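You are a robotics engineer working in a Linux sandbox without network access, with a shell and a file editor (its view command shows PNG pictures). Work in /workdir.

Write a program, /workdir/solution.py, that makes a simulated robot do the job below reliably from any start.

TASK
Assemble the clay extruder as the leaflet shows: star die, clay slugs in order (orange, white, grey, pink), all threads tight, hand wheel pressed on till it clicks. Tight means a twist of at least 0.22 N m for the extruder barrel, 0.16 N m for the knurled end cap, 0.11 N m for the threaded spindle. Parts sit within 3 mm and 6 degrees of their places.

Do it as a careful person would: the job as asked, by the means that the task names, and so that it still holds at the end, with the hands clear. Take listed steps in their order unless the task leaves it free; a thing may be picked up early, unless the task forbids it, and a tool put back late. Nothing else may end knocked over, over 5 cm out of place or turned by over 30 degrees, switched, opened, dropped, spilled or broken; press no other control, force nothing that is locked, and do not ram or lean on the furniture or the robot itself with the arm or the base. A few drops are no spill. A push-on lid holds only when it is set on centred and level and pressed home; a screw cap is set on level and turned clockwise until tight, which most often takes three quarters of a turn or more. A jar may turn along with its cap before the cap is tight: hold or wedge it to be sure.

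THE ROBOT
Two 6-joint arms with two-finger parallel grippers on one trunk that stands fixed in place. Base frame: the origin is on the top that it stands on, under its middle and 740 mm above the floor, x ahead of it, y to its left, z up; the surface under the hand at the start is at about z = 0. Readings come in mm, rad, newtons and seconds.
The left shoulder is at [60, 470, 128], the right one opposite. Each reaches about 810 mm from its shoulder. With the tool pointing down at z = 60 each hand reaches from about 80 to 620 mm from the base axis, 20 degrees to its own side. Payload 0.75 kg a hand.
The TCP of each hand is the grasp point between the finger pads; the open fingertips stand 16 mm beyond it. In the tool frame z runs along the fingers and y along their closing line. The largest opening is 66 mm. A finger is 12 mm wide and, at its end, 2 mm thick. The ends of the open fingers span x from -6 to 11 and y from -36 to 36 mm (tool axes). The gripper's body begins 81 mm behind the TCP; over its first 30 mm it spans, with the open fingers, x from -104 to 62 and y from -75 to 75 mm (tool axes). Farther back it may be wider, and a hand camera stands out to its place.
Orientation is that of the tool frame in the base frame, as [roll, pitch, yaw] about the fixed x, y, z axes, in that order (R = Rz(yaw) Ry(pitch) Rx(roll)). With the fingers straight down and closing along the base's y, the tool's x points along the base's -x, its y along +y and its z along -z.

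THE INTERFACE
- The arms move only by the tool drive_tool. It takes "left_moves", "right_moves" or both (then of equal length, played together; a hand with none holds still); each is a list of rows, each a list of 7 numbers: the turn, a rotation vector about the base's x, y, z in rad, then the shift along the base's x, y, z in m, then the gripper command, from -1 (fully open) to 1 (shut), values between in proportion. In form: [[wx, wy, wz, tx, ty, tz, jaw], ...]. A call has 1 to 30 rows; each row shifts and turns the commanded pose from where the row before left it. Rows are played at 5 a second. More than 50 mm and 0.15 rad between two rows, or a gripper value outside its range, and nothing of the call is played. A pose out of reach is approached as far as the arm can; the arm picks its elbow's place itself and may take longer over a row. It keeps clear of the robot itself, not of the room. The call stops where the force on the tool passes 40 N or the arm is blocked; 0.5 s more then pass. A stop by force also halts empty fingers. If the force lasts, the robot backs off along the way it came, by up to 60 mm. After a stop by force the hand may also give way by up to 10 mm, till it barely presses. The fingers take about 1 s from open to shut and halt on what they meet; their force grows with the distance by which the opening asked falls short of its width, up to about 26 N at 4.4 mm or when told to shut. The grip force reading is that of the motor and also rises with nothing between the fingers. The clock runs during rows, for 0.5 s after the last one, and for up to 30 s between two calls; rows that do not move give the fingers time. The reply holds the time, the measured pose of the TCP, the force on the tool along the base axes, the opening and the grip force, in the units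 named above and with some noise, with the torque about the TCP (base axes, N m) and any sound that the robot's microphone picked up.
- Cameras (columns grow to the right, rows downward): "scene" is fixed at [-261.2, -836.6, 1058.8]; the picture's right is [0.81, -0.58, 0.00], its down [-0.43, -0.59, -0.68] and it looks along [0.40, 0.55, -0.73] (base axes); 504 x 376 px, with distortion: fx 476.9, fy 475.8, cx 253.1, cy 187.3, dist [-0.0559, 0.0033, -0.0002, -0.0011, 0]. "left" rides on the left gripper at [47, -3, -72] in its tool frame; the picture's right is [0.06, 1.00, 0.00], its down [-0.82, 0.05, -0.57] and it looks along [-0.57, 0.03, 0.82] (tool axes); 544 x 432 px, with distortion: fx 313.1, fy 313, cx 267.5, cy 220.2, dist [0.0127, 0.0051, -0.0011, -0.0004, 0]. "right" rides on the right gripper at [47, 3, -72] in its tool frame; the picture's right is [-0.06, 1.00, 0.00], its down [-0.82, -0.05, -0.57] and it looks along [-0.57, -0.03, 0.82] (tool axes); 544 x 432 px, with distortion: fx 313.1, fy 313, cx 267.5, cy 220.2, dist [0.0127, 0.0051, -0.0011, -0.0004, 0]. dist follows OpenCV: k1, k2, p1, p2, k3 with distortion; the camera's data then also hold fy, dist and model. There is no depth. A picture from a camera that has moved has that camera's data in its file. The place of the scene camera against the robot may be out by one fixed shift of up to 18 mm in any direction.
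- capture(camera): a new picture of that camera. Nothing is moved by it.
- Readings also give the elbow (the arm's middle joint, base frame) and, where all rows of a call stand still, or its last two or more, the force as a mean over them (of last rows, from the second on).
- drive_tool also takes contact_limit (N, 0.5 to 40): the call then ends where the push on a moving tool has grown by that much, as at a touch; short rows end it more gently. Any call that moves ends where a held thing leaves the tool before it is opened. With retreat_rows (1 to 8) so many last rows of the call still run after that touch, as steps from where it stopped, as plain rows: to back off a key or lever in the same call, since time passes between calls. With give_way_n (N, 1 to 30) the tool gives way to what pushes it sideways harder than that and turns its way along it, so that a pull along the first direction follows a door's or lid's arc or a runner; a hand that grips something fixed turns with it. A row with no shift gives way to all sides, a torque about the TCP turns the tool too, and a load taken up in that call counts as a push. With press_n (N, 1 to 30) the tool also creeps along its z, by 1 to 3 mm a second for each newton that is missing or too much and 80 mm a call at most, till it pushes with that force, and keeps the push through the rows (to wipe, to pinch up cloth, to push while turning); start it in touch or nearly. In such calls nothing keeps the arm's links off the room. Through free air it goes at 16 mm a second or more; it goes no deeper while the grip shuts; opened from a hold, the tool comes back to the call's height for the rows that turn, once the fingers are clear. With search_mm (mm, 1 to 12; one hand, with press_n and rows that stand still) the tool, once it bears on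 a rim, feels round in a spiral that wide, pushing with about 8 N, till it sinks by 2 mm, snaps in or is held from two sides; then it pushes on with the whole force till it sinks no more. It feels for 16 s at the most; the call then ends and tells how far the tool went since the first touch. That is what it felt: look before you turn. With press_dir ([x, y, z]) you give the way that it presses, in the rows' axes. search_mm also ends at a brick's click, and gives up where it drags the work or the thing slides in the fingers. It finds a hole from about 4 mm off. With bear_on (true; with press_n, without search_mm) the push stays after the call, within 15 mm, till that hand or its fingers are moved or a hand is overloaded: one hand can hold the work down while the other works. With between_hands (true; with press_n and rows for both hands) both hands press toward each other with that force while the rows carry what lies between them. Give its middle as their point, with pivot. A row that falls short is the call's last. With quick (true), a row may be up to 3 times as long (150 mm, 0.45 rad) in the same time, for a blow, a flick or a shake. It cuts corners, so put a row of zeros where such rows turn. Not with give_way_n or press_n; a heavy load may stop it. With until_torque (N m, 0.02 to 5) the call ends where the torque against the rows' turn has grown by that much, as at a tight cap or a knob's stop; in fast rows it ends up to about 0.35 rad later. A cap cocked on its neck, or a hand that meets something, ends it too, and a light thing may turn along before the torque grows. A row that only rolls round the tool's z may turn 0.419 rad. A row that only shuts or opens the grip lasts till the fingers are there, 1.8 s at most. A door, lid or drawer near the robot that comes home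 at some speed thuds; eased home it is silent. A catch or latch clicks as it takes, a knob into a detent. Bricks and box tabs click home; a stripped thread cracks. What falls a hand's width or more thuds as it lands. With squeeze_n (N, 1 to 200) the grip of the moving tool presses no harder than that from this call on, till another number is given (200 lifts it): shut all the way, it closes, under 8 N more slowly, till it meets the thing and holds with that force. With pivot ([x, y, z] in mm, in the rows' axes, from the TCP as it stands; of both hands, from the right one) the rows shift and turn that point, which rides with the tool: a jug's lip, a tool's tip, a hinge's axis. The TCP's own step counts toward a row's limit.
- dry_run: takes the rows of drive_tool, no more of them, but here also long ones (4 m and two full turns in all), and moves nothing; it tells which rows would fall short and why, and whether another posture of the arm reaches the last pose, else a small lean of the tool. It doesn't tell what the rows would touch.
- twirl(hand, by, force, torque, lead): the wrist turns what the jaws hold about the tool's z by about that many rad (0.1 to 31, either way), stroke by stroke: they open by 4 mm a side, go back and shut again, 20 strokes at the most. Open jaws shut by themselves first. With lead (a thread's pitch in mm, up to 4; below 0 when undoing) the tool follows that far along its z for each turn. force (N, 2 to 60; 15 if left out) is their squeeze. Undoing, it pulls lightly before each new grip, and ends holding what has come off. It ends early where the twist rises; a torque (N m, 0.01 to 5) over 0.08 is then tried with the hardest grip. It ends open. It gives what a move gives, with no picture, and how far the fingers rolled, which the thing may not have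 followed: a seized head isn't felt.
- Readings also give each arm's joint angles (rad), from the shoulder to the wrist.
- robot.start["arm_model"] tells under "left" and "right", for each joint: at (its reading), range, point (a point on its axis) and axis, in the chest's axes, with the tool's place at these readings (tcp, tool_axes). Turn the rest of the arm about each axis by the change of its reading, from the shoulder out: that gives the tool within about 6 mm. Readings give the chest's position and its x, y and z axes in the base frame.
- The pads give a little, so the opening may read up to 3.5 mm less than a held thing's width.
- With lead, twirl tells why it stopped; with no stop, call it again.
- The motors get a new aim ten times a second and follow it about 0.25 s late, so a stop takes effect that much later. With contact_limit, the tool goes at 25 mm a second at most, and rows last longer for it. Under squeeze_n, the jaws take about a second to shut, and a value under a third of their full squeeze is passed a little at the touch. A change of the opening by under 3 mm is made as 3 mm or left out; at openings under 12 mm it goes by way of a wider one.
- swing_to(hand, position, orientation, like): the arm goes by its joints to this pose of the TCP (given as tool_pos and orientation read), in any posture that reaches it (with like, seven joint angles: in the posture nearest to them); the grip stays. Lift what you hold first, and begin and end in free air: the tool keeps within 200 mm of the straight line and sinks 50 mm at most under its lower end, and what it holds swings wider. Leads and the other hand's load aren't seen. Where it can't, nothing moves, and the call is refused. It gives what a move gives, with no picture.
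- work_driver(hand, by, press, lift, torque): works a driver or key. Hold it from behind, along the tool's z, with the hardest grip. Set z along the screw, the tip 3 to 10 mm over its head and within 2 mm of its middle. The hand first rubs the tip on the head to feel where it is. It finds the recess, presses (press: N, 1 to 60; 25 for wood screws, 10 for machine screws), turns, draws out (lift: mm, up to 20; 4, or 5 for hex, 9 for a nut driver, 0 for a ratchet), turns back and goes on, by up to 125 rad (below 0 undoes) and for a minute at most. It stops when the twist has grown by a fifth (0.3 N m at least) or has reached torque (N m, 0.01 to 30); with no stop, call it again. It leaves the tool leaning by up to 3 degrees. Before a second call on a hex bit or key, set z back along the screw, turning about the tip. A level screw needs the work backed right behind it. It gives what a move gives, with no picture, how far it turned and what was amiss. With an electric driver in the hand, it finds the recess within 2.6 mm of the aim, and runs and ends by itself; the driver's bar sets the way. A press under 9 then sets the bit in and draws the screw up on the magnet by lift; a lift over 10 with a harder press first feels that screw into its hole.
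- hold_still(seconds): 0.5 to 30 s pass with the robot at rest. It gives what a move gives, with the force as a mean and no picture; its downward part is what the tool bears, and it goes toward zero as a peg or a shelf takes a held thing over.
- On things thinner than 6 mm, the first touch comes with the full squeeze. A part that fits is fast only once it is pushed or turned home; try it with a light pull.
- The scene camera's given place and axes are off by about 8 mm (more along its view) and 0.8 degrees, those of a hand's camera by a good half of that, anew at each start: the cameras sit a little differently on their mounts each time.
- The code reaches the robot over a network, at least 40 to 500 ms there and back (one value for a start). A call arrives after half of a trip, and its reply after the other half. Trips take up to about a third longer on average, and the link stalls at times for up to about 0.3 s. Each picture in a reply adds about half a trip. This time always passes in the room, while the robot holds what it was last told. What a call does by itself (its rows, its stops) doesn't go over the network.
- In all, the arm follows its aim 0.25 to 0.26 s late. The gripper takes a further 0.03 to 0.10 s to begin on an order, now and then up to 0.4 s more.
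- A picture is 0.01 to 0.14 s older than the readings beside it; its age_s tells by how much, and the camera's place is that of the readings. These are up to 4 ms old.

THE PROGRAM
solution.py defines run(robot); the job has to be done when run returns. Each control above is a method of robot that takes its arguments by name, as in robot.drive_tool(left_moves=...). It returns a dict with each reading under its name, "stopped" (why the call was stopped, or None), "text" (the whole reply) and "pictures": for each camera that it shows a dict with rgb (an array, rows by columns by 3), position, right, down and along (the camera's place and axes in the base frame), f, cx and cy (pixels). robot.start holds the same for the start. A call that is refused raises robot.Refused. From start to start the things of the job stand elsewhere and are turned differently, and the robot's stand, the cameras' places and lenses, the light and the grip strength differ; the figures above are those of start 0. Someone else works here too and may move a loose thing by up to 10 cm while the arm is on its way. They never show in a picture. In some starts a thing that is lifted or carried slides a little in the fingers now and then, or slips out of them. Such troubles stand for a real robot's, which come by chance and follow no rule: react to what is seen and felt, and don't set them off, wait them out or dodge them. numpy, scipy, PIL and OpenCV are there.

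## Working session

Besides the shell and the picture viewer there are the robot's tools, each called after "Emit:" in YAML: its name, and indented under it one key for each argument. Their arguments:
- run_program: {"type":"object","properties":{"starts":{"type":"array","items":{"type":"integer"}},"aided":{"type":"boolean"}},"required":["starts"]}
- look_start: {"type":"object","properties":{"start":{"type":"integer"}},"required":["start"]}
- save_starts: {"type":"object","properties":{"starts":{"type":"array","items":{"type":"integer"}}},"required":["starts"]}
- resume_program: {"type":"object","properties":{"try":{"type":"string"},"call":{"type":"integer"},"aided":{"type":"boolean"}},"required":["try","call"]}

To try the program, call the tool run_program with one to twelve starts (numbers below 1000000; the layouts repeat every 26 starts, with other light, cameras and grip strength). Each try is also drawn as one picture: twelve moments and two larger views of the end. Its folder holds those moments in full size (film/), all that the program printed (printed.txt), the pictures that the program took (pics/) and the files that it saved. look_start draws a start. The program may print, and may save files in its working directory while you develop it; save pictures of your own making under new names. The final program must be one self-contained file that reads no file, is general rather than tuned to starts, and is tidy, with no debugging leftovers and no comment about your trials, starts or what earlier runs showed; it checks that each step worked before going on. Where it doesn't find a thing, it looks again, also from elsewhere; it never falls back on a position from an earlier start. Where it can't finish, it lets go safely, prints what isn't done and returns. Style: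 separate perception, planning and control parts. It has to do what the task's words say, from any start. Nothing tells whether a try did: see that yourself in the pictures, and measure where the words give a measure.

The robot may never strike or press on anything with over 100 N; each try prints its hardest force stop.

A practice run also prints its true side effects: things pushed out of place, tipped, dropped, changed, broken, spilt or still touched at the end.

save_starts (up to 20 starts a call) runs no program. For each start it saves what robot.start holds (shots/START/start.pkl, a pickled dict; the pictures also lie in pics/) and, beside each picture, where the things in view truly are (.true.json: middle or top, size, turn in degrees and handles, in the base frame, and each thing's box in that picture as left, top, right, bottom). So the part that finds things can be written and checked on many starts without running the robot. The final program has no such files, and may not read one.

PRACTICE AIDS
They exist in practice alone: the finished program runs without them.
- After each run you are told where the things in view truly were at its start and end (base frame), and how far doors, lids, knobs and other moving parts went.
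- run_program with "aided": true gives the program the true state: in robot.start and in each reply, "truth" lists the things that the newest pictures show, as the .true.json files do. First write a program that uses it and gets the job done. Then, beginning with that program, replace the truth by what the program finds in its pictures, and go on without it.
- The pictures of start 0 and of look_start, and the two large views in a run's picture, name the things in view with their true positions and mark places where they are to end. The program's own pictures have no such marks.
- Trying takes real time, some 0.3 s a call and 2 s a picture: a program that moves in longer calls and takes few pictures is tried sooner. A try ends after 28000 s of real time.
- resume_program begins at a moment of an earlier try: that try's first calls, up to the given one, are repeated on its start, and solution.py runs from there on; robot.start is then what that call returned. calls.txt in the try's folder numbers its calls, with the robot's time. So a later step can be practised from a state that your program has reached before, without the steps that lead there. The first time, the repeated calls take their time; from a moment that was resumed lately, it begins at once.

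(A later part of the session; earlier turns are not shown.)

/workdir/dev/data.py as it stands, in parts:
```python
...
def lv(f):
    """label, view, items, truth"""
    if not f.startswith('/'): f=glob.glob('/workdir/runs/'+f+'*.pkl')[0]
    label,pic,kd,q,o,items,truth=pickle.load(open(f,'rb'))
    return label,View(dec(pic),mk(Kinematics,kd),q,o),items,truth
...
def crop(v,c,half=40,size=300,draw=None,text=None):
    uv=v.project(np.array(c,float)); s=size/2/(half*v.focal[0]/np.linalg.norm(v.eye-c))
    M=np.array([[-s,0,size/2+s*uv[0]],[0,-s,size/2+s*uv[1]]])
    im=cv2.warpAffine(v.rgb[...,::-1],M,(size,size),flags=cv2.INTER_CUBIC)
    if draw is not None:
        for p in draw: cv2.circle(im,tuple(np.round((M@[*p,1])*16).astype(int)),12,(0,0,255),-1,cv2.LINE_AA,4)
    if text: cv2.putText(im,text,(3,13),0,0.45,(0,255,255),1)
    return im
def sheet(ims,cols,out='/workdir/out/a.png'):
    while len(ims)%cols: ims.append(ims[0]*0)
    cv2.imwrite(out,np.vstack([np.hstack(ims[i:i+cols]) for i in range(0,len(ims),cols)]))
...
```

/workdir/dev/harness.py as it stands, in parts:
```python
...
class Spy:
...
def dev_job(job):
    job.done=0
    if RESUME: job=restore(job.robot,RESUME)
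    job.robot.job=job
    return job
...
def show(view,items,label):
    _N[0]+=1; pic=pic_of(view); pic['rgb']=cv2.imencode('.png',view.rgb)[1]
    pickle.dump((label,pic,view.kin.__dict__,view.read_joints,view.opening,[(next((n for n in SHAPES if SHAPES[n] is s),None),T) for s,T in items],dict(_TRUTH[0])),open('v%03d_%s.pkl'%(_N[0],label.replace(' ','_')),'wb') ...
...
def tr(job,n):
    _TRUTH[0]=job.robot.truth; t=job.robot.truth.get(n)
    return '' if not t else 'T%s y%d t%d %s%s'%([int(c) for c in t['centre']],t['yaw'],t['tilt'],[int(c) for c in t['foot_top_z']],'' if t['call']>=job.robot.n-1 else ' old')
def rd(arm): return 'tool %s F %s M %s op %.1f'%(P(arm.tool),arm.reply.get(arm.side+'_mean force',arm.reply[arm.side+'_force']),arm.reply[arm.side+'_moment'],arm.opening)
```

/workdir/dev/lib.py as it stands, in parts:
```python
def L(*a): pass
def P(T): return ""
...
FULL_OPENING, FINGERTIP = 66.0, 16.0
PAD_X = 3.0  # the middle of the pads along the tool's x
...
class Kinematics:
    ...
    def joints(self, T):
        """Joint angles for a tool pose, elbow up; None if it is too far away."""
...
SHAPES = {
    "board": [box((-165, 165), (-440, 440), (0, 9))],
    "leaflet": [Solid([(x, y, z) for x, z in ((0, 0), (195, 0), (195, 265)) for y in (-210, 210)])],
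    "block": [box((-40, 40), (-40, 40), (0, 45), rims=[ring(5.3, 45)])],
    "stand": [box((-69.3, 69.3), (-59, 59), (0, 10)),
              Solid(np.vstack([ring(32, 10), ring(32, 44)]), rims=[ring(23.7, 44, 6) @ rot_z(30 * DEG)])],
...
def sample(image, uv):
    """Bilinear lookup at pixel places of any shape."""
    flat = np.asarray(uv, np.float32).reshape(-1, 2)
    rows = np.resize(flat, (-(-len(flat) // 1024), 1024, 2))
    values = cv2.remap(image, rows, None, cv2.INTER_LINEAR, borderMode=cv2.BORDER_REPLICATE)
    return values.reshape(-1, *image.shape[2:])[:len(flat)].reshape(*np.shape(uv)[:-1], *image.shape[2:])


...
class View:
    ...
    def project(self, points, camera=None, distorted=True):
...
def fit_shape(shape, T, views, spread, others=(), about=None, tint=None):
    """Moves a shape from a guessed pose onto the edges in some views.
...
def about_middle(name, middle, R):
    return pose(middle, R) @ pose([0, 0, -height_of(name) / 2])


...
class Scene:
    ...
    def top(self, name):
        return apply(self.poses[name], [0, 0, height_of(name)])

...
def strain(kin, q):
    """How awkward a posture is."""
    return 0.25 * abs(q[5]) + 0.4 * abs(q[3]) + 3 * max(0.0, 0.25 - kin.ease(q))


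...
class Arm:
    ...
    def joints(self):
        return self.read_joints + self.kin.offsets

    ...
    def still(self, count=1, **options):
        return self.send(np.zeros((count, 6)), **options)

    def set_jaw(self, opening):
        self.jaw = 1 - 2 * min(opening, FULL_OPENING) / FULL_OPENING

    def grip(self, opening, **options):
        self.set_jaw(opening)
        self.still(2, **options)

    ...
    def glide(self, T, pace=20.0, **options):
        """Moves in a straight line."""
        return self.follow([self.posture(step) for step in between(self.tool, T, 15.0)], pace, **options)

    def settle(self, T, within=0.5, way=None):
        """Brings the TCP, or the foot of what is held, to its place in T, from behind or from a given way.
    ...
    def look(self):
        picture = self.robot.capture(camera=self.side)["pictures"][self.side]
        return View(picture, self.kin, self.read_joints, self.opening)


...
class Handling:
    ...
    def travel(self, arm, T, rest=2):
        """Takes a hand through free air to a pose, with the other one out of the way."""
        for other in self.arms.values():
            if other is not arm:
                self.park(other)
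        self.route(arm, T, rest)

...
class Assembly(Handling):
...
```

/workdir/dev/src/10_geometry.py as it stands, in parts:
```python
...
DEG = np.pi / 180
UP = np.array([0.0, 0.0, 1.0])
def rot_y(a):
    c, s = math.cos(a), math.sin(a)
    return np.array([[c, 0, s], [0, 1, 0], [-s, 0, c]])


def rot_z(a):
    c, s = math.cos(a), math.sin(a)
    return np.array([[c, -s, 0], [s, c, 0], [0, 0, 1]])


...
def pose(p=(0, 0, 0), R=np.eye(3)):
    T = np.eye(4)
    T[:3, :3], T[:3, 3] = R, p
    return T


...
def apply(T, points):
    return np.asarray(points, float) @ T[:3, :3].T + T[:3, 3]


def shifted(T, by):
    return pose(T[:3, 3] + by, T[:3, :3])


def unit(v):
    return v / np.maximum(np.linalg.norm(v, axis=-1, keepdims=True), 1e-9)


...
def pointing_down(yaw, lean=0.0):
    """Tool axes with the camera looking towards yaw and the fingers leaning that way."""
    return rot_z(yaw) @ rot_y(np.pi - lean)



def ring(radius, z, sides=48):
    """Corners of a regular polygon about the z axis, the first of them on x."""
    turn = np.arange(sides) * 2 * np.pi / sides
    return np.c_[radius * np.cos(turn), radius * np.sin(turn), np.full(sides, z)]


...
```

```bash
cd /workdir/runs/040_start8; grep -v "^    settle\|^    fits" log.txt | cut -c1-250 | awk '/hover star die/{f=1} f' | head -64
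```

```text
hover star die right [159.9  89.1  88.2] tilt 0.7 yaw -24.3 seen [161.3  85.    9. ] tilt 0.0 yaw 0.0 moved [ 0.1  -0.44 -0.37] q 0.88 T[167, 84, 14] y-101 t0 [9, 18]
  gripped 33.5 15.2 held [ 1.  -1.  16.7] tilt 0.3 yaw -179.9 T[167, 83, 13] y-101 t0 [9, 18]
  in hand [ 0.3 -0.1 16.2] tilt 0.7 yaw 179.6 [ 0.01  0.   -1.  ] 0.76 opening 33.5 at [161.5  82.5  44.8] tilt 1.4 yaw 156.4 T[167, 81, 49] y-101 t1 [44, 53]
  in hand [ 0.3  0.1 16.4] tilt 1.1 yaw 179.6 [ 0.01 -0.01 -1.  ] 0.77 opening 33.5 at [181.3 -70.7 105.3] tilt 0.7 yaw 60.0 T[187, -71, 110] y166 t2 [104, 115]
  aim holder [218.5 -99.1  36.5] tilt 0.0 yaw 91.9 moved [ 0.61 -0.64  0.35] 0.68 T[224, -100, 55] y-29 t0 [37, 72]
  in hand [ 0.4  0.  16.4] tilt 0.9 yaw 179.6 [ 0.01 -0.01 -1.  ] 0.77 opening 33.5 at [219.6 -97.9  84.6] tilt 0.3 yaw 60.1 T[226, -99, 89] y166 t1 [84, 94]
  lowered tool [218.4 -98.7  87.7] tilt 0.5 yaw -120.5 F [-0.5, 0.9, 2.3] M [0.08, 0.07, -0.01] op 33.5
  peek star die T[223, -101, 66] y175 t41 [48, 84]
  in tube star die [-1.   1.5  3. ] 0.42
CHECKPOINT s04 call 162 t 325.5 cpu 33 23:01:50
DONE put the star die in
relay barrel tool [118.5 110.7  29.7] tilt 34.9 yaw 79.7 held [-46.1   0.   47.4] tilt 55.0 yaw 180.0 58
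hover barrel left [123.8 142.1  74.1] tilt 34.6 yaw 79.6 seen [105.4  47.2  16.8] tilt 89.6 yaw -100.6 moved [-1.42  0.46 -0.43] q 0.54 T[121, 94, 17] y-10 t90 [-4, 38]
  gripped 32.5 25.8 held [-45.1  -0.   47.3] tilt 54.9 yaw 179.5 T[122, 93, 17] y-11 t90 [-4, 38]
  in hand [-45.2  -0.1  46.7] tilt 55.3 yaw 179.1 [ 0.82  0.   -0.57] 0.59 opening 32.5 at [104.7  49.2  58.8] tilt 89.2 yaw -68.7 T[120, 96, 59] y-9 t91 [38, 81]
set down barrel standing [190.  60.   9.] tilt 0.0 yaw 0.5 [202.7  60.   72.8] tilt 55.3 yaw -179.9
  in hand [-47.7   0.3  51.7] tilt 54.2 yaw 178.7 [ 0.81 -0.   -0.58] 0.67 opening 32.5 at [189.5  59.4  35.9] tilt 0.8 yaw 0.5 T[196, 59, 83] y165 t179 [35, 130]
hover barrel right [188.4  61.  145.2] tilt 0.8 yaw -107.6 seen [191.1  61.    9.2] tilt 0.0 yaw 72.5 moved [1.1  1.94 0.25] q 0.67 T[197, 60, 57] y165 t180 [9, 104]
  gripped 33.5 26.2 held [ 2.   0.1 87.3] tilt 0.2 yaw -179.9 T[197, 59, 57] y165 t180 [9, 104]
  in hand [ 0.5  0.3 86.3] tilt 0.4 yaw -179.8 [-0.   -0.01 -1.  ] 0.47 opening 33.5 at [191.3  59.9  52.5] tilt 0.5 yaw 72.2 T[197, 59, 102] y165 t180 [54, 149]
  in hand [ 0.9  0.8 84. ] tilt 0.7 yaw -179.7 [ 0.01 -0.01 -1.  ] 0.64 opening 33.5 at [182.4 -71.4  98.8] tilt 0.3 yaw 59.9 T[188, -72, 146] y153 t179 [99, 194]
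  aim holder [217.5 -98.8  35.7] tilt 0.0 yaw 91.9 moved [-1.09  0.27 -0.5 ] 0.74 T[224, -99, 55] y-29 t0 [37, 72]
  in hand [ 1.3  0.8 83.9] tilt 0.7 yaw -179.7 [ 0.   -0.01 -1.  ] 0.65 opening 33.5 at [216.9 -98.5  83.4] tilt 0.2 yaw 60.1 T[223, -99, 131] y153 t180 [83, 179]
  lowered tool [217.9 -97.9 157.1] tilt 0.7 yaw -119.9 F [-1.4, -1.4, 2.4] M [0.01, 0.11, 0.04] op 33.5
  rests 10.749298231003813 tool [218.1 -97.6 156.8] tilt 0.7 yaw -119.9 F [-0.96, -0.21, 4.68] M [-0.1, 0.12, 0.02] op 33.5
TROUBLE screw the barrel tight the barrel does not reach its thread 
  in hand [ 2.8  0.5 83.9] tilt 1.1 yaw -179.7 [-0.02 -0.01 -1.  ] 0.66 opening 33.5 at [ 216.9 -103.9  120.2] tilt 1.9 yaw 59.7 T[223, -103, 168] y152 t178 [120, 216]
set down barrel standing [ 370. -140.    9.] tilt 0.0 yaw 44.7 [ 370.8 -139.    92.9] tilt 1.1 yaw -135.0
  in hand [ 3.2  0.8 84.1] tilt 1.6 yaw -179.7 [-0.03 -0.01 -1.  ] 0.48 opening 33.5 at [ 371.3 -139.6   40.2] tilt 0.7 yaw 44.5 T[378, -140, 89] y137 t180 [41, 136]
FOUND shift [-7.44  0.41 -0.  ] stand q0.80 ; block q1.03 ; cap q0.86 ; orange slug q0.58 !![-0.  1. -6.] at [ 140. -239.    8.]; pink slug q0.77 ; wheel q1.16 ; square die q0.95 ; piston q0.98 ; white slug q0.74 ; grey slug q0.67 ; barrel q0.53 ; sp
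hover barrel right [ 371.2 -141.9  146. ] tilt 0.4 yaw -131.8 seen [ 370.8 -140.4    8.6] tilt 0.0 yaw 48.0 moved [1.1  0.33 0.03] q 0.61 T[377, -141, 57] y137 t180 [9, 104]
  gripped 33.5 25.9 held [ 1.6 -0.5 86.2] tilt 0.2 yaw 180.0 T[377, -141, 57] y138 t180 [9, 104]
  in hand [ 1.8  0.5 86.3] tilt 0.4 yaw 179.9 [-0.   -0.01 -1.  ] 0.53 opening 33.5 at [ 367.8 -143.    46.8] tilt 1.4 yaw 48.3 T[376, -143, 96] y137 t179 [48, 144]
  in hand [ 1.5  0.4 86.3] tilt 0.4 yaw 179.9 [ 0.   -0.01 -1.  ] 0.67 opening 33.5 at [174.2 -82.7 103.6] tilt 1.1 yaw 74.6 T[180, -84, 151] y164 t179 [103, 199]
  aim holder [217.7 -98.2  37. ] tilt 0.0 yaw 90.5 moved [ 1.64  2.99 -1.33] 0.79 T[224, -99, 55] y-29 t0 [37, 72]
  in hand [ 1.8  0.4 86.2] tilt 0.3 yaw 179.9 [ 0.   -0.01 -1.  ] 0.70 opening 33.5 at [218.6 -96.6  85.9] tilt 0.5 yaw 75.2 T[225, -97, 134] y164 t179 [86, 181]
  lowered tool [218.2 -96.3 159.2] tilt 0.3 yaw -105.3 F [-0.1, 2.0, 1.2] M [-0.02, 0.04, 0.0] op 33.5
  rests 7.523410898635433 tool [218.5 -95.4 158.1] tilt 0.5 yaw -105.3 F [-0.65, 1.15, 4.2] M [0.03, 0.07, 0.03] op 33.5
  TRUTH MOVED barrel [224.0, -99.0, 120.0] 177 -> [269.0, -28.0, 42.0] 83 calls 256 257
  #257 HEARD thud
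  gauge barrel [1.22 1.91 4.58] was 6.5 0.12 T[269, -28, 42] y159 t83 [12, 71]
TROUBLE screw the barrel tight the barrel is not on the holder 
FOUND shift [-7.45  0.61 -0.  ] stand q0.80 ; block q1.00 ; cap q0.82 ; orange slug q0.59 ; pink slug q0.74 ; wheel q1.15 ; square die q0.94 ; piston q1.05 ; white slug q0.75 ; grey slug q0.70 ; barrel MISSING; spindle q0.48 !![-4. -0.  1.] at [ 308.
FOUND shift [-7.45  0.61 -0.  ] barrel MISSING
FOUND shift [-7.45  0.61 -0.  ] barrel MISSING
  gauge barrel [0.79 2.53 4.72] was 3.2 0.12 T[269, -28, 42] y159 t83 [12, 71]
TROUBLE screw the barrel tight the barrel is not on the holder 
FOUND shift [-7.26  0.71 -0.  ] stand q0.80 ; block q0.99 ; cap q0.82 ; orange slug q0.60 ; pink slug q0.73 ; wheel q1.13 ; square die q0.89 ; piston q1.03 ; white slug q0.74 ; grey slug q0.71 ; barrel MISSING; spindle q0.45 !![-4. -0.  1.] at [ 308.
FOUND shift [-7.26  0.71 -0.  ] barrel MISSING
FOUND shift [-7.26  0.71 -0.  ] barrel MISSING
  gauge barrel [-0.22 -1.28  3.14] was 3.2 0.10 T[269, -28, 42] y159 t83 [12, 71]
TROUBLE screw the barrel tight the barrel is not on the holder 
FOUND shift [-7.25  0.66 -0.  ] stand q0.80 ; block q1.01 ; cap q0.81 ; orange slug q0.62 ; pink slug q0.75 ; wheel q1.15 ; square die q0.95 ; piston q1.01 ; white slug q0.76 ; grey slug q0.72 ; barrel MISSING; spindle q0.47 
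FOUND shift [-7.25  0.66 -0.  ] barrel MISSING
FOUND shift [-7.25  0.66 -0.  ] barrel MISSING
  gauge barrel [2.46 0.51 4.72] was 3.2 0.15 T[269, -28, 42] y159 t83 [12, 71]
TROUBLE screw the barrel tight the barrel is not on the holder 
FOUND shift [-7.4   0.68 -0.  ] stand q0.80 ; block q1.02 ; cap q0.81 ; orange slug q0.59 ; pink slug q0.75 ; wheel q1.15 ; square die q0.94 ; piston q1.05 ; white slug q0.78 ; grey slug q0.71 ; barrel MISSING; spindle q0.47 
FOUND shift [-7.4   0.68 -0.  ] barrel MISSING
FOUND shift [-7.4   0.68 -0.  ] barrel MISSING
  gauge barrel [ 1.64 -0.33  2.73] was 3.2 0.13 T[269, -28, 42] y159 t83 [12, 71]
TROUBLE screw the barrel tight the barrel is not on the holder 
FOUND shift [-7.28  0.65 -0.  ] stand q0.80 ; block q1.01 ; cap q0.81 ; orange slug q0.61 ; pink slug q0.73 ; wheel q1.15 ; square die q0.95 ; piston q1.05 ; white slug q0.73 ; grey slug q0.70 ; barrel MISSING; spindle q0.43 
FOUND shift [-7.28  0.65 -0.  ] barrel MISSING
```

```bash
cd /workdir/dev; cat > a1.py <<'E'
from data import *
ims=[]
for f in ['v019','v020','v021','v022','v029','v030','v031','v037','v038','v039']:
    l,v,items,t=lv('040_start8/'+f)
    c=apply(items[0][1],[0,0,5]) if f not in('v020','v029','v037') else apply(items[-1][1],[0,0,35])
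    ims.append(crop(v,c,45,300,text=f+l))
for f in ['040_start13','040_start15','040_start16','040_start18','040_start20']:
    l,v,items,t=lv(glob.glob('/workdir/runs/'+f+'/*peek_star*')[0])
    ims.append(crop(v,apply(items[0][1],[0,0,5]),45,300,text=f))
sheet(ims,5)
E
python3 a1.py
```

```text
(no output)
```

View /workdir/out/a.png

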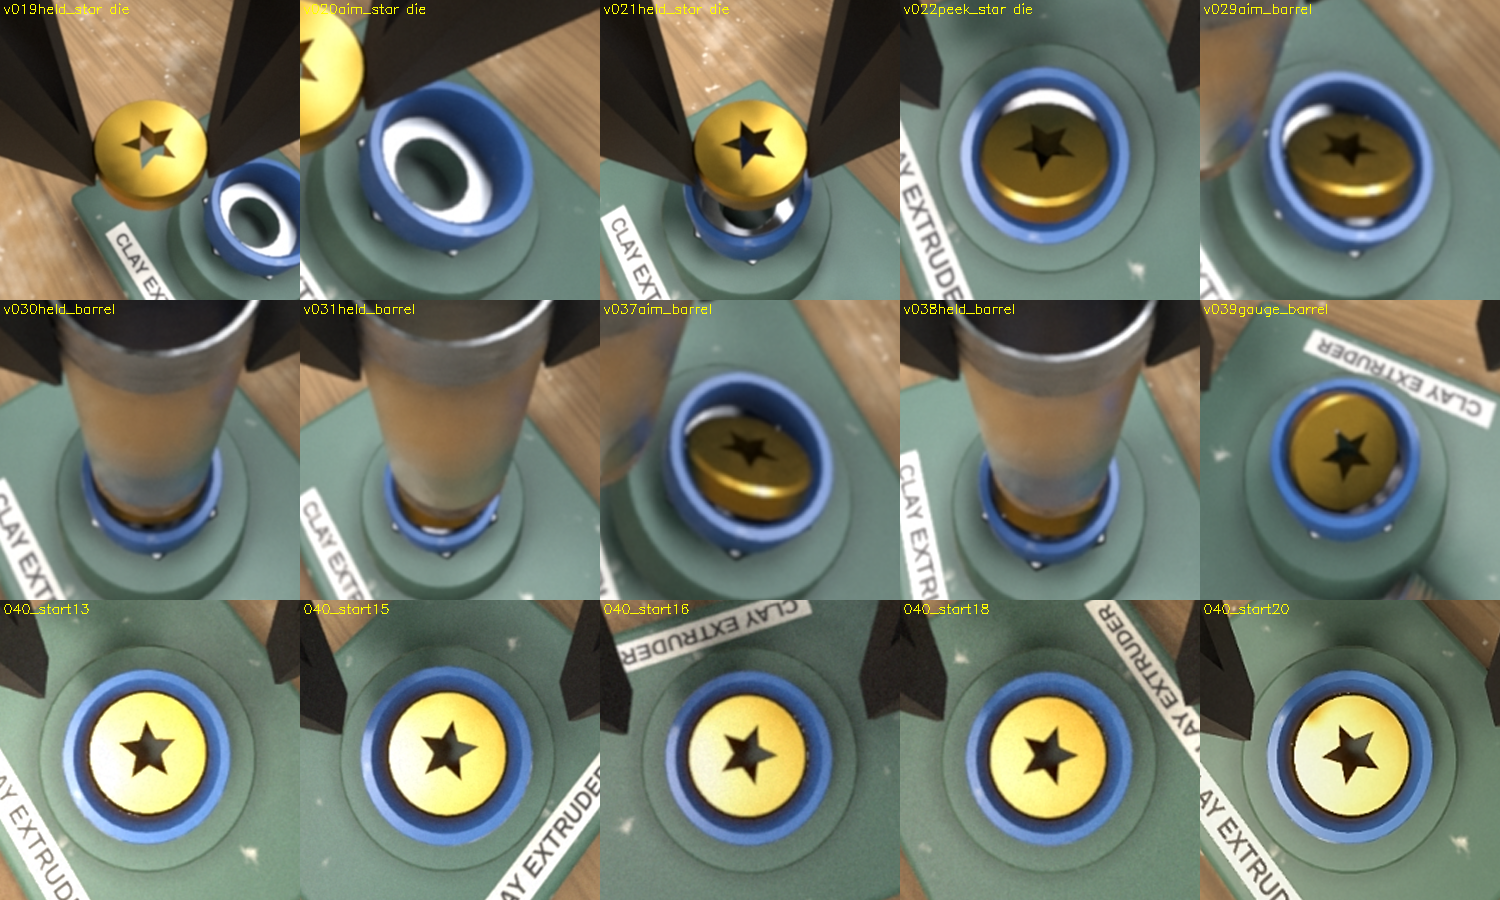

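```bash
cd /workdir/dev; cat harness.py | head -150; cat x8.py; cat build.py
```

```text
import pickle, os, sys, time, traceback
np.set_printoptions(precision=2,suppress=True,linewidth=250)
_LOG=open('log.txt','a')
RESUME=None; STOP=None
def L(*a): print(*a,file=_LOG,flush=True)
SHORT={'cast extruder stand':'stand','six-sided die holder':'holder','orange clay slug':'orange slug','white clay slug':'white slug','grey clay slug':'grey slug','pink clay slug':'pink slug','extruder piston':'piston','extruder barrel':'barrel','knurled end cap':'cap','threaded spindle':'spindle','hand wheel':'wheel','extruder ware board':'board','spindle block':'block','clay extruder leaflet':'leaflet'}
class Spy:
    def __init__(s,robot,n=0):
        s.r=robot; s.n=n; s.start=robot.start; s.Refused=robot.Refused; s.truth={}; s.note(robot.start); s.raw=open('raw.txt','a')
    def note(s,rep):
        t=rep.get('truth') or []
        for th in (t if isinstance(t,list) else t['things']):
            n=SHORT.get(th['name'],th['name']); old=s.truth.get(n); th['call']=s.n; s.truth[n]=th
            job=s.__dict__.get('job')
            if old and job and n in job.scene.poses and n not in job.scene.assembled and np.linalg.norm(np.array(old['centre'])-th['centre'])>4 and np.linalg.norm(job.scene.middle(n)-th['centre'])>14:
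                L('  TRUTH MOVED',n,old['centre'],old['tilt'],'->',th['centre'],th['tilt'],'calls',old['call'],s.n)
    def __getattr__(s,k):
        if k.startswith('__'): raise AttributeError(k)
        f=getattr(s.r,k)
        def g(**kw):
            rep=f(**kw); s.n+=1; s.note(rep); s.last=rep
            opts={a:b for a,b in kw.items() if not a.endswith('_moves')}
            print('#',s.n,k,opts,[(a,len(b)) for a,b in kw.items() if a.endswith('_moves')],file=s.raw); print(rep.get('text'),file=s.raw,flush=True)
            if rep.get('stopped') and 'torque grew' not in rep['stopped']: L('  #%d'%s.n,k,opts,'STOPPED',rep['stopped'])
            if rep.get('heard'): L('  #%d'%s.n,'HEARD',rep['heard'])
            return rep
        return g
def save(job,label):
    d=dict(job.__dict__); d['robot']=None; d['fitter']=job.fitter.side; d['scene']=job.scene.__dict__
    d['arms']={s:a.__dict__|{'kin':a.kin.__dict__,'robot':None,'reply':{k:v for k,v in a.reply.items() if k!='pictures'}} for s,a in job.arms.items()}
    pickle.dump((job.robot.n,d,job.robot.truth),open(label+'.ck','wb'))
    L('CHECKPOINT',label,'call',job.robot.n,'t',job.fitter.reply.get('time_s'),'cpu %.0f'%time.process_time(),time.strftime('%X'))
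def restore(robot,path):
    n,d,truth=pickle.load(open('/workdir/runs/'+path+'.ck','rb')); robot.n=n; robot.truth=truth
    def mk(c,dd): o=c.__new__(c); o.__dict__.update(dd); return o
    job=mk(Assembly,d); job.robot=robot; job.scene=mk(Scene,d['scene'])
    job.arms={s:mk(Arm,a) for s,a in d['arms'].items()}; job.fitter=job.arms[d['fitter']]
    for a in job.arms.values(): a.kin=mk(Kinematics,a.kin); a.robot=robot
    return job
def dev_job(job):
    job.done=0
    if RESUME: job=restore(job.robot,RESUME)
    job.robot.job=job
    return job
class Enough(BaseException): pass
def dev_done(job,words):
    job.done+=1; save(job,'s%02d'%job.done); L('DONE',words)
    if STOP and job.done>=STOP: job.attempt=lambda *a: False
def dev_end(job):
    L('END',{n:(t['centre'],t['tilt']) for n,t in job.robot.truth.items() if n in PARTS},'t',job.fitter.reply.get('time_s'))
def P(T): return '%s tilt %.1f yaw %.1f'%(np.round(T[:3,3],1),np.degrees(min(tilt_of(T),np.pi-tilt_of(T))),np.degrees(yaw_of(T)))
_N=[0]
def pic_of(view): return dict(rgb=view.rgb,f=view.focal[0],fy=view.focal[1],cx=view.middle[0]+.5,cy=view.middle[1]+.5,dist=view.dist)
def show(view,items,label):
    _N[0]+=1; pic=pic_of(view); pic['rgb']=cv2.imencode('.png',view.rgb)[1]
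    pickle.dump((label,pic,view.kin.__dict__,view.read_joints,view.opening,[(next((n for n in SHAPES if SHAPES[n] is s),None),T) for s,T in items],dict(_TRUTH[0])),open('v%03d_%s.pkl'%(_N[0],label.replace(' ','_')),'wb'))
_TRUTH=[{}]
def keep_views(job,views,label):
    _N[0]+=1; out=[]
    for v in views:
        pic=pic_of(v); pic['rgb']=cv2.imencode('.png',v.rgb)[1]; out.append((job.arm_of(v.kin).side,pic,v.read_joints,v.opening))
    start={k:v for k,v in job.robot.start.items() if k!='pictures'}
    pickle.dump((start,out,{s:a.kin.__dict__ for s,a in job.arms.items()},job.scene.__dict__,job.robot.truth),open('w%03d_%s.pkl'%(_N[0],label),'wb'))
def report(job,names):
    sc=job.scene; truth=job.robot.truth
    d={n:sc.middle(n)-truth[n]['centre'] for n in sc.poses if n in truth and n in TINTS and n!='leaflet'}
    sh=np.median(list(d.values()),0)*[1,1,0] if d else 0
    L('FOUND shift',sh,'; '.join('%s %s'%(n,'MISSING' if n not in sc.poses else 'q%.2f %s'%(sc.quality.get(n,0),'' if n in d and np.linalg.norm(d[n]-sh)<3.5 else '!!%s at %s'%(np.round(d[n]-sh) if n in d else '',np.round(sc.middle(n))))) for n in names))
def tr(job,n):
    _TRUTH[0]=job.robot.truth; t=job.robot.truth.get(n)
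    return '' if not t else 'T%s y%d t%d %s%s'%([int(c) for c in t['centre']],t['yaw'],t['tilt'],[int(c) for c in t['foot_top_z']],'' if t['call']>=job.robot.n-1 else ' old')
def rd(arm): return 'tool %s F %s M %s op %.1f'%(P(arm.tool),arm.reply.get(arm.side+'_mean force',arm.reply[arm.side+'_force']),arm.reply[arm.side+'_moment'],arm.opening)
def run(robot):
    robot=Spy(robot); job=Job(robot); arm=job.arms['right']
    def rolls(tag):
        for goal in (-2.6,0,2.6,0):
            a=goal-arm.read_joints[5]; n=int(abs(a)/0.4)+1
            arm.play(np.linspace(0,[0,0,0,0,0,a],n+1)[1:],rest=1); L(tag,goal,arm.tool[:3,3],np.degrees(arm.tool[:2,2]),np.degrees(arm.aim[:2,2]),arm.force)
    T=arm.kin.around_shoulder(50*DEG,400,200)
    arm.follow([arm.posture(T)]); L(arm.settle(T))
    arm.glide(shifted(T,[0,0,30]),rest=2); L(rd(arm),np.degrees(arm.tool[:2,2]))
    arm.glide(shifted(T,[0,0,-30]),contact_limit=0.5);L(rd(arm),np.degrees(arm.tool[:2,2]))
    arm.still(5);L(rd(arm),np.degrees(arm.tool[:2,2]))
    arm.glide(T);L(arm.settle(T),arm.tool[:3,3],np.degrees(arm.tool[:2,2])); rolls('c')
    T=arm.kin.around_shoulder(5*DEG,260,40); arm.grip(0); arm.follow([arm.posture(T)],rest=2);L(rd(arm),np.degrees(arm.tool[:2,2]))
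    arm.glide(shifted(T,[0,0,-40]),contact_limit=5);L(rd(arm),np.degrees(arm.tool[:2,2]))
    arm.still(5);L(rd(arm),np.degrees(arm.tool[:2,2]))
    arm.play(np.zeros((1,6))); arm.send([[0,0,0,0,0,.02]]*2+[np.zeros(6)]*2);L(rd(arm),np.degrees(arm.tool[:2,2]))
    T=arm.kin.around_shoulder(50*DEG,400,200)
    arm.follow([arm.posture(T)]); L(arm.settle(T)); rolls('d')
import sys,glob
# build.py              final build (no #DEV lines)
# build.py dev [RESUME=..] [STOP=n] [file.py ...]   with harness
txt=''.join(open(f).read() for f in sorted(glob.glob('/workdir/dev/src/*.py')))
open('/workdir/dev/lib.py','w').write('def L(*a): pass\ndef P(T): return ""\n'+txt)
if not sys.argv[1:]: txt=''.join(l for l in txt.splitlines(True) if not l.rstrip().endswith('#DEV'))
else:
    txt+='\n\n'+open('/workdir/dev/harness.py').read()
    for a in sys.argv[2:]:
        if a.endswith('.py'): txt+='\n\n'+open(a).read()
        else: k,v=a.split('='); txt+='\n%s=%s\n'%(k,v if v.isdigit() else repr(v))
open('/workdir/solution.py','w').write(txt)
```

```bash
cd /workdir/dev; cat src/45_fit.py; grep -n "^def \|^class \|^[A-Z_]* = " src/10_geometry.py src/20_robot.py src/40_views.py src/50_find.py | cut -c1-170
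```

```text
# ======================================================================================
# Perception: fitting a shape to edges
# ======================================================================================


def visible_outline(shape, T, view, others=()):
    """Pieces of a shape's edges that a view shows: places, pixels, normals, weights and which are on the border.

    others are (shape, pose) pairs that may stand in the way. On the border the normals point outwards.
    """
    eye, pieces = apply(inverse(T), view.eye), []
    for solid in shape:
        own = solid.outline(eye)
        for other in shape:
            if other is not solid:
                own = own[~other.hides(own[:, :3], eye)]
        pieces.append(own)
    points, extents, outwards = (vectors @ T[:3, :3].T for vectors in np.split(np.vstack(pieces), 3, axis=1))
    points = points + T[:3, 3]
    uv = view.project(points)
    clear = view.shows(uv) & ((points - view.eye) @ view.camera[:3, 2] > 20)
    for other, place in others:
        back = inverse(place)
        for solid in other:
            clear[clear] = ~solid.hides(apply(back, points[clear]), apply(back, view.eye))
    points, uv, extents, outwards = points[clear], uv[clear], extents[clear], outwards[clear]
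    along = view.project(points + extents / 2) - view.project(points - extents / 2)
    normals = unit(along[:, ::-1] * [1, -1])
    normals[((view.project(points + outwards) - uv) * normals).sum(1) < 0] *= -1
    return points, uv, normals, np.minimum(np.linalg.norm(along, axis=1) / 3, 1.5), outwards.any(1)


def edges_across(view, uv, normal, reach, tint, border):
    """The four clearest edges on each line through a pixel: their offsets and strengths (0 to about 1).

    On the border of a thing of some tint, those count most that have the tint on their inner side.
    """
    steps = np.arange(-int(reach) - 1, int(reach) + 2.0)
    pixels = uv[:, None] + steps[:, None] * normal[:, None]
    du, dv = (sample(slope, pixels) for slope in view.slopes)
    nu, nv = normal.T[:, :, None, None]
    across, along = np.linalg.norm(du * nu + dv * nv, axis=-1), np.linalg.norm(dv * nu - du * nv, axis=-1)
    power = np.maximum(across ** 2 - 3 * along ** 2, 0)
    strength = power / (power + (0.035 * (sample(view.smooth, pixels).mean(-1) + 30)) ** 2) * view.shows(pixels)
    if tint:
        shares = share_of(tint, sample(against_wood(view), pixels))
        falls = cv2.filter2D(shares, -1, np.array([[1, 1, 1, 0, -1, -1, -1]]) / 3, borderType=cv2.BORDER_REPLICATE)
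        strength *= 1 + np.clip(3 * falls, -0.9, 0.5) * border[:, None]
    before, at, after = across[:, :-2], across[:, 1:-1], across[:, 2:]
    strength = strength[:, 1:-1] * (at > before) * (at >= after) * (0.5 + 0.5 * at / (at.max(1, keepdims=True) + 1e-6))
    best = np.argsort(-strength, axis=1)[:, :4]
    return [np.take_along_axis(a, best, 1) for a in (steps[1:-1] + peak_offset(before, at, after), strength)]


def edge_evidence(shape, T, views, others, reach, pivot, tint):
    """For each visible piece of edge: pixels moved per change of pose, nearby edges and a weight."""
    found = []
    for view in views:
        points, uv, normal, weight, border = visible_outline(shape, T, view, others)
        if len(points) > 5:
            slopes = np.stack([((view.project(points + 0.1 * axis) - uv) * normal).sum(1) * 10 for axis in np.eye(3)], 1)
            pixels = min(4 + reach * np.linalg.norm(slopes, axis=1).max(), 40)
            edges = edges_across(view, uv, normal, pixels, tint, border)
            found.append((np.c_[slopes, np.cross(points - pivot, slopes)], *edges, weight))
    return [np.concatenate(column) for column in zip(*found)]


def fit_shape(shape, T, views, spread, others=(), about=None, tint=None):
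    """Moves a shape from a guessed pose onto the edges in some views.

    spread tells how far off the guess may be: three shifts (mm) and three turns (degrees),
    along the axes of the pose about. Returns the pose and the share of its outline that lies on edges.
    """
    about = pose(T[:3, 3]) if about is None else about
    scale = np.kron(np.eye(2), about[:3, :3]) * (np.array(spread, float) * [1, 1, 1, DEG, DEG, DEG])
    guess, x = T, np.zeros(6)
    for reach, widths in ((1.5 * max(spread[:3]), (2.0, 1.4)), (0.5, (1.4, 1.0, 0.8)), (0.0, (0.8, 0.7, 0.7))):
        evidence = edge_evidence(shape, T, views, others, reach, about[:3, 3] + scale[:3] @ x, tint)
        if not evidence:
            return T, 0.0
        J, offsets, strengths, weights = evidence
        J, step = J @ scale, np.zeros(6)

        def support(moves, width):
            misses = offsets - moves[..., None]
            return misses, strengths * np.exp(-0.5 * (misses / width) ** 2)

        if reach > 0.5:
            pixels = np.sqrt(weights @ J ** 2 / weights.sum())
            counts = np.minimum(np.ceil(1.5 * pixels / 1.8) * (pixels > 1), 12)
            while np.prod(2 * counts + 1) > 3000:
                counts[counts.argmax()] -= 1
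            grid = np.array(list(itertools.product(*(np.linspace(-1.5, 1.5, 2 * int(n) + 1) * (n > 0) for n in counts))))
            some = slice(None, None, len(J) // 250 + 1)
            near = strengths[some] * np.exp(-0.125 * (offsets[some] - (grid @ J[some].T)[..., None]) ** 2)
            step = grid[(near.max(-1) @ weights[some] * np.exp(-0.02 * (grid ** 2).sum(1))).argmax()]
        for width in widths * 2:
            misses, votes = support(J @ step, width)
            rows, best = np.arange(len(J)), votes.argmax(1)
            trust = 0.3 * weights * votes[rows, best]
            step = step + np.linalg.solve(J.T @ (trust[:, None] * J) + np.eye(6), J.T @ (trust * misses[rows, best]) - x - step)
        x = x + step
        change = scale @ x
        T = pose(about[:3, 3] + change[:3], rot_vec(change[3:])) @ shifted(guess, -about[:3, 3])
    return T, float(support(J @ step, 1.0)[1].max(1) @ weights / (weights.sum() + 5))
src/10_geometry.py:20:class Trouble(Exception):
src/10_geometry.py:28:DEG = np.pi / 180
src/10_geometry.py:29:UP = np.array([0.0, 0.0, 1.0])
src/10_geometry.py:32:def rot_y(a):
src/10_geometry.py:37:def rot_z(a):
src/10_geometry.py:42:def rot_vec(w):
src/10_geometry.py:46:def vec_rot(R):
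src/10_geometry.py:50:def pose(p=(0, 0, 0), R=np.eye(3)):
src/10_geometry.py:56:def inverse(T):
src/10_geometry.py:60:def apply(T, points):
src/10_geometry.py:64:def shifted(T, by):
src/10_geometry.py:68:def unit(v):
src/10_geometry.py:72:def angle_between(a, b):
src/10_geometry.py:76:def wrap(a, period=2 * np.pi):
src/10_geometry.py:80:def turn_onto(a, b):
src/10_geometry.py:88:def between(a, b, step):
src/10_geometry.py:95:def spun(T, angle, about):
src/10_geometry.py:100:def yaw_of(T):
src/10_geometry.py:104:def tilt_of(T):
src/10_geometry.py:108:def on_end(T):
src/10_geometry.py:112:def pointing_down(yaw, lean=0.0):
src/10_geometry.py:118:def ring(radius, z, sides=48):
src/10_geometry.py:124:def edge_pieces(a, b, normal, other_normal):
src/10_geometry.py:131:class Solid:
src/10_geometry.py:173:def turned(profile, rims=(), bands=()):
src/10_geometry.py:179:def cylinder(radius, low, high):
src/10_geometry.py:183:def box(x_range, y_range, z_range, rims=()):
src/20_robot.py:6:SIDES = {"right": 1, "left": -1}
src/20_robot.py:7:UPPER_ARM = np.array([60.0, 0.0, 300.0])
src/20_robot.py:10:PAD_X = 3.0  # the middle of the pads along the tool's x
src/20_robot.py:12:FINGER_OUTLINE = np.array([[-18.23, 4.61, -30], [-1.35, -0.13, 15.75], [8.78, 0.08, 16.41], [17.33, 23.12, -30]])
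src/20_robot.py:15:class Kinematics:
src/40_views.py:7:def sample(image, uv):
src/40_views.py:15:def ground_grid(x_range, y_range, step, z):
src/40_views.py:20:class View:
src/40_views.py:72:def finger_edges(view, mount):
src/40_views.py:87:def peak_offset(before, at, after):
src/40_views.py:92:def find_fingers(views):
src/40_views.py:117:def track_grain(views, search):
src/40_views.py:157:def table_level(heights):
src/40_views.py:164:def calibrate(views):
src/50_find.py:7:TINTS = {"stand": "green", "block": "pine", "holder": "blue", "cap": "blue", "star die": "gold", "orange slug": "orange",
src/50_find.py:10:PALE_SLUGS = ("white slug", "grey slug")
src/50_find.py:11:MAP_STEP = 2.5
src/50_find.py:12:MAP_RANGE = (30, 700), (-560, 520)
src/50_find.py:15:def ramp(x, low, high):
src/50_find.py:19:def against_wood(view):
src/50_find.py:34:def share_of(tint, colours):
src/50_find.py:57:def looks(name, T):
src/50_find.py:64:def silhouette(shape, T, view):
src/50_find.py:76:def unexplained(scene, view):
src/50_find.py:82:def tint_contrast(name, T, views):
src/50_find.py:94:def exposures(views):
src/50_find.py:111:def slug_top(T):
src/50_find.py:115:def lightness(T, exposure):
src/50_find.py:127:def tint_from_above(views, masks, tint, z):
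src/50_find.py:145:def about_middle(name, middle, R):
src/50_find.py:149:def resting(name, point, R, level):
src/50_find.py:156:def lying(yaw, name=None):
src/50_find.py:160:def laid(scene, name, T):
src/50_find.py:170:def outlines_from_above(name):
src/50_find.py:180:def footprint(name, R):
src/50_find.py:191:def within_reach(points):
src/50_find.py:197:def guesses(scene, name, map_of):
src/50_find.py:211:def attitudes(scene, name, T, slack):
src/50_find.py:232:def best_views(views, name, T, count=5):
src/50_find.py:241:def refine(scene, name, guess, views, slack):
src/50_find.py:255:def find_board(specks, views):
src/50_find.py:263:def find_leaflet(views):
src/50_find.py:276:def find_group(scene, views, names):
src/50_find.py:290:def find_things(scene, views, names):
src/50_find.py:311:def find_clutter(scene, views):
```

```bash
cd /workdir/dev; cat > q1.py <<'E'
def stuck_pose(scene,view):
    seat=scene.seat('star die'); others=[(SHAPES['stand'],scene.poses['stand'])]
    fits=[fit_shape(SHAPES['star die'],about_middle('star die',seat[:3,3]+12*UP,rot_z(y*DEG)@rot_y(-41*DEG)),[view],(1.5,1.5,1.5,8,8,0),tint='gold') for y in range(0,360,20)]
    L('fits',[round(f[1],2) for f in fits])
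    return max(fits,key=lambda f:f[1])[0]
def run(robot):
    robot=Spy(robot); job=dev_job(Assembly(robot)); arm=job.fitter; sc=job.scene; n='star die'
    view=arm.look(); T=stuck_pose(sc,view); L(P(T),T[:3,2],apply(T,[0,0,4.5]),tr(job,n))
    up=unit(-T[:3,2]*[1,1,0]); axis=sc.top('holder'); yaw=math.atan2(up[1],up[0]); L('up',up,axis)
    def best(Rs,p): return min((pose(p,R) for R in Rs),key=lambda T:strain(arm.kin,arm.kin.joints(T)))
    # E1: press on the raised edge
    tip=axis+13*up+9*UP
    tool=best([pointing_down(yaw+s*np.pi/2) for s in (1,-1)],tip+FINGERTIP*UP)
    tool=shifted(tool,-PAD_X*tool[:3,0])
    arm.set_jaw(0); job.travel(arm,shifted(tool,30*UP)); arm.glide(shifted(tool,10*UP)); arm.settle(shifted(tool,2*UP),within=0.6)
    for f in (4,8,14,20):
        arm.still(8,press_n=f,press_dir=[0,0,-1]); v=arm.look(); show(v,[(SHAPES[n],T)],'e1'); L('press',f,rd(arm),tr(job,n))
    arm.glide(shifted(arm.tool,30*UP),rest=2); v=arm.look(); show(v,[(SHAPES[n],T)],'e1'); L('after',tr(job,n))
    if robot.truth[n]['tilt']<10: return
    # E2: pinch the raised segment across
    tool=best([pointing_down(yaw+s*np.pi) for s in (0,1)],axis+3*up+(0.7+FINGERTIP)*UP)
    tool=shifted(tool,-PAD_X*tool[:3,0])
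    arm.set_jaw(50); job.travel(arm,shifted(tool,30*UP)); arm.glide(shifted(tool,10*UP)); arm.settle(tool,within=0.6)
    arm.grip(0,squeeze_n=15); v=arm.look(); show(v,[(SHAPES[n],T)],'e2'); L('pinch',rd(arm),tr(job,n))
    for k in range(3):
        arm.glide(shifted(arm.tool,10*UP),rest=2); v=arm.look(); show(v,[(SHAPES[n],T)],'e2'); L('lift',rd(arm),tr(job,n))
E
python3 build.py dev RESUME=040_start8/s04 q1.py
```

```text
(no output)
```

Emit:
resume_program:
  try: "040_start8"
  call: 162
  aided: true

```text
start 8: the program crashed; ended at 360 s after 19 calls; force stops 0; side effects: gun die is still touched; picture: runs/041_start8/film.png
truly, at the start (base frame, mm): cast extruder stand middle [301.0, 0.0, 31.0], turned -90.0 degrees; six-sided die holder middle [83.0, 88.0, 18.0], turned 31.0 degrees; star die middle [166.0, 85.0, 14.0], turned -100.0 degrees; orange clay slug middle [149.0, -240.0, 14.0], turned 1.0 degrees; white clay slug middle [178.0, -347.0, 17.0], turned 163.0 degrees; grey clay slug middle [255.0, -207.0, 17.0], turned 151.0 degrees; pink clay slug middle [404.0, -50.0, 17.0], turned -57.0 degrees; extruder piston middle [279.0, -345.0, 18.0], turned -133.0 degrees; extruder barrel middle [404.0, 56.0, 26.0], turned 165.0 degrees; knurled end cap middle [312.0, -199.0, 21.0], turned 98.0 degrees; threaded spindle middle [319.0, -285.0, 20.0], turned 116.0 degrees; hand wheel middle [373.0, 328.0, 19.0], turned -25.0 degrees; extruder ware board middle [321.0, 0.0, 5.0], turned -90.0 degrees; spindle block middle [391.0, -270.0, 32.0], turned -90.0 degrees; clay extruder leaflet middle [594.0, 0.0, 133.0], turned -90.0 degrees; square die middle [241.0, 325.0, 14.0], turned -90.0 degrees
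truly, at the end (base frame, mm): cast extruder stand middle [224.0, -99.0, 31.0], turned -89.0 degrees; six-sided die holder middle [224.0, -99.0, 55.0], turned -29.0 degrees; star die middle [223.0, -100.0, 66.0], turned 175.0 degrees; orange clay slug middle [148.0, -241.0, 14.0], turned 0.0 degrees; white clay slug middle [177.0, -348.0, 17.0], turned 163.0 degrees; grey clay slug middle [254.0, -208.0, 17.0], turned 151.0 degrees; pink clay slug middle [403.0, -51.0, 17.0], turned -57.0 degrees; extruder barrel middle [121.0, 94.0, 17.0], turned -10.0 degrees; knurled end cap middle [311.0, -200.0, 21.0], turned 98.0 degrees; hand wheel middle [372.0, 327.0, 19.0], turned -25.0 degrees; extruder ware board middle [320.0, -1.0, 5.0], turned -90.0 degrees; spindle block middle [390.0, -271.0, 32.0], turned -90.0 degrees; square die middle [240.0, 324.0, 14.0], turned -90.0 degrees; clay extruder leaflet middle [594.0, 0.0, 133.0], turned -90.0 degrees; terracotta pinch bowl middle [616.0, 503.0, 26.0], turned -90.0 degrees
Traceback (most recent call last):
  File "solution.py", line 2314, in run
    arm.grip(0,squeeze_n=15); v=arm.look(); show(v,[(SHAPES[n],T)],'e2'); L('pinch',rd(arm),tr(job,n))
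    ~~~~~~~~^^^^^^^^^^^^^^^^
  File "solution.py", line 1537, in grip
    self.still(2, **options)
    ~~~~~~~~~~^^^^^^^^^^^^^^
  File "solution.py", line 1530, in still
    return self.send(np.zeros((count, 6)), **options)
           ~~~~~~~~~^^^^^^^^^^^^^^^^^^^^^^^^^^^^^^^^^
  File "solution.py", line 1526, in send
    raise Trouble(self.reply["stopped"])
<run_path>.Trouble: stopped in row 2 (right hand): the held thing left the tool; the commanded pose is now the measured one
```

```bash
cd /workdir/runs/041_start8; cat log.txt | cut -c1-220; tail -12 raw.txt | cut -c1-700
```

```text
fits [0.49, 0.53, 0.59, 0.62, 0.59, 0.61, 0.54, 0.53, 0.54, 0.61, 0.59, 0.6, 0.63, 0.62, 0.55, 0.56, 0.57, 0.51]
[ 216.3 -100.5   63.7] tilt 25.8 yaw -119.7 [0.22 0.37 0.9 ] [217.32 -98.83  67.78] T[223, -101, 66] y175 t41 [48, 84]
up [-0.52 -0.86 -0.  ] [218.54 -99.08  71.18]
    settle right 0 [ 1.02 -1.55 -0.11] [-0.2  -0.15  0.24 -0.05 -0.05 -0.31] [-1  1  1  1 -1 -1]
    settle right 1 [-0.55  0.25 -0.08] [ 0.04  0.12 -0.15  0.1   0.22  0.05] [-1  1  1  1 -1 -1]
press 4 tool [ 209.8 -109.    94.8] tilt 0.2 yaw -31.1 F [-0.35, -0.55, 5.86] M [0.03, -0.01, -0.01] op 0.0 T[223, -101, 66] y176 t39 [48, 84]
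press 8 tool [ 210.  -108.9   94.6] tilt 0.2 yaw -31.1 F [-0.77, -1.39, 8.84] M [-0.05, 0.0, -0.07] op 0.0 T[223, -100, 66] y176 t39 [48, 84]
press 14 tool [ 209.9 -109.    94.3] tilt 0.5 yaw -31.1 F [-2.19, -3.62, 14.1] M [-0.13, 0.08, 0.0] op 0.0 T[223, -100, 66] y176 t38 [48, 84]
press 20 tool [ 209.9 -109.2   94.1] tilt 0.8 yaw -31.1 F [-3.47, -6.39, 19.92] M [-0.19, 0.08, -0.04] op 0.0 T[223, -100, 66] y175 t38 [48, 83]
after T[223, -100, 66] y175 t39 [48, 84]
    settle right 0 [-0.31  0.25 -0.14] [ 0.02  0.02 -0.    0.08 -0.03 -0.27] [-1  1  1 -1 -1 -1]
  #181 drive_tool {'squeeze_n': 15} STOPPED stopped in row 2 (right hand): the held thing left the tool; the commanded pose is now the measured one
right_orientation: [-3.126, 0.038, -2.173]
right_force: [-0.1, -0.9, 5.5]
right_mean force: [-1.0, 0.8, 4.31]
right_moment: [-0.03, -0.04, -0.02]
right_gripper_width: 28.5
right_grasp_force: 9.6
right_joint angles: [1.178, 0.234, 0.0, 1.731, -0.026, 1.141, 0.22]
right_elbow: [109.0, -352.1, 405.9]
right joints allow a turn about the tool's z of: [2.793, -3.142]
chest position: [0.2, -0.1, 127.9]
chest axes: [[1.0, 0.0, 0.0001], [0.0, 1.0, 0.0], [-0.0001, 0.0, 1.0]]
stopped in row 2 (right hand): the held thing left the tool; the commanded pose is now the measured one
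```

```bash
cd /workdir/dev; cat > q1.py <<'E'
def low_side(scene,view):
    pts=apply(scene.seat('star die'),ring(14.5,0,36)); w=sample(view.smooth,view.project(pts)).min(1)
    return unit((w-w.mean())@(pts-pts.mean(0)))
def run(robot):
    robot=Spy(robot); job=dev_job(Assembly(robot)); arm=job.fitter; sc=job.scene; n='star die'
    view=arm.look(); up=-low_side(sc,view); axis=sc.top('holder'); yaw=math.atan2(up[1],up[0]); L('up',up,axis); T=sc.seat(n)
    def best(Rs,p): return min((pose(p,R) for R in Rs),key=lambda T:strain(arm.kin,arm.kin.joints(T)))
    def see(tag): v=arm.look(); show(v,[(SHAPES[n],T)],'e3'); L(tag,rd(arm),tr(job,n))
    tool=best([pointing_down(yaw+s*np.pi/2) for s in (1,-1)],axis+1*up+(0.7+FINGERTIP)*UP)
    tool=shifted(tool,-PAD_X*tool[:3,0])
    arm.set_jaw(46); job.travel(arm,shifted(tool,30*UP)); arm.glide(shifted(tool,10*UP)); arm.settle(tool,within=0.6)
    see('there')
    for o in (32,26,20,14,0):
        try: arm.grip(o,squeeze_n=6)
        except Trouble as e: L(e)
        see('pinch %d'%o)
    for k in range(3):
        try: arm.glide(shifted(arm.tool,10*UP),rest=2)
        except Trouble as e: L(e)
        see('lift')
E
python3 build.py dev RESUME=040_start8/s04 q1.py
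```

```text
(no output)
```

Emit:
resume_program:
  try: "040_start8"
  call: 162
  aided: true

```text
start 8: the program ran to its end; ended at 353 s after 23 calls; force stops 0; side effects: none; picture: runs/042_start8/film.png
truly, at the start (base frame, mm): cast extruder stand middle [301.0, 0.0, 31.0], turned -90.0 degrees; six-sided die holder middle [83.0, 88.0, 18.0], turned 31.0 degrees; star die middle [166.0, 85.0, 14.0], turned -100.0 degrees; orange clay slug middle [149.0, -240.0, 14.0], turned 1.0 degrees; white clay slug middle [178.0, -347.0, 17.0], turned 163.0 degrees; grey clay slug middle [255.0, -207.0, 17.0], turned 151.0 degrees; pink clay slug middle [404.0, -50.0, 17.0], turned -57.0 degrees; extruder piston middle [279.0, -345.0, 18.0], turned -133.0 degrees; extruder barrel middle [404.0, 56.0, 26.0], turned 165.0 degrees; knurled end cap middle [312.0, -199.0, 21.0], turned 98.0 degrees; threaded spindle middle [319.0, -285.0, 20.0], turned 116.0 degrees; hand wheel middle [373.0, 328.0, 19.0], turned -25.0 degrees; extruder ware board middle [321.0, 0.0, 5.0], turned -90.0 degrees; spindle block middle [391.0, -270.0, 32.0], turned -90.0 degrees; clay extruder leaflet middle [594.0, 0.0, 133.0], turned -90.0 degrees; square die middle [241.0, 325.0, 14.0], turned -90.0 degrees
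truly, at the end (base frame, mm): cast extruder stand middle [224.0, -99.0, 31.0], turned -89.0 degrees; six-sided die holder middle [224.0, -99.0, 55.0], turned -29.0 degrees; star die middle [223.0, -101.0, 66.0], turned 176.0 degrees; orange clay slug middle [148.0, -241.0, 14.0], turned 0.0 degrees; white clay slug middle [177.0, -348.0, 17.0], turned 163.0 degrees; grey clay slug middle [254.0, -208.0, 17.0], turned 151.0 degrees; pink clay slug middle [403.0, -51.0, 17.0], turned -57.0 degrees; extruder barrel middle [121.0, 94.0, 17.0], turned -10.0 degrees; knurled end cap middle [311.0, -200.0, 21.0], turned 98.0 degrees; hand wheel middle [372.0, 327.0, 19.0], turned -25.0 degrees; extruder ware board middle [320.0, -1.0, 5.0], turned -90.0 degrees; spindle block middle [390.0, -271.0, 32.0], turned -90.0 degrees; square die middle [240.0, 324.0, 14.0], turned -90.0 degrees; clay extruder leaflet middle [594.0, 0.0, 133.0], turned -90.0 degrees; terracotta pinch bowl middle [616.0, 503.0, 26.0], turned -90.0 degrees
```

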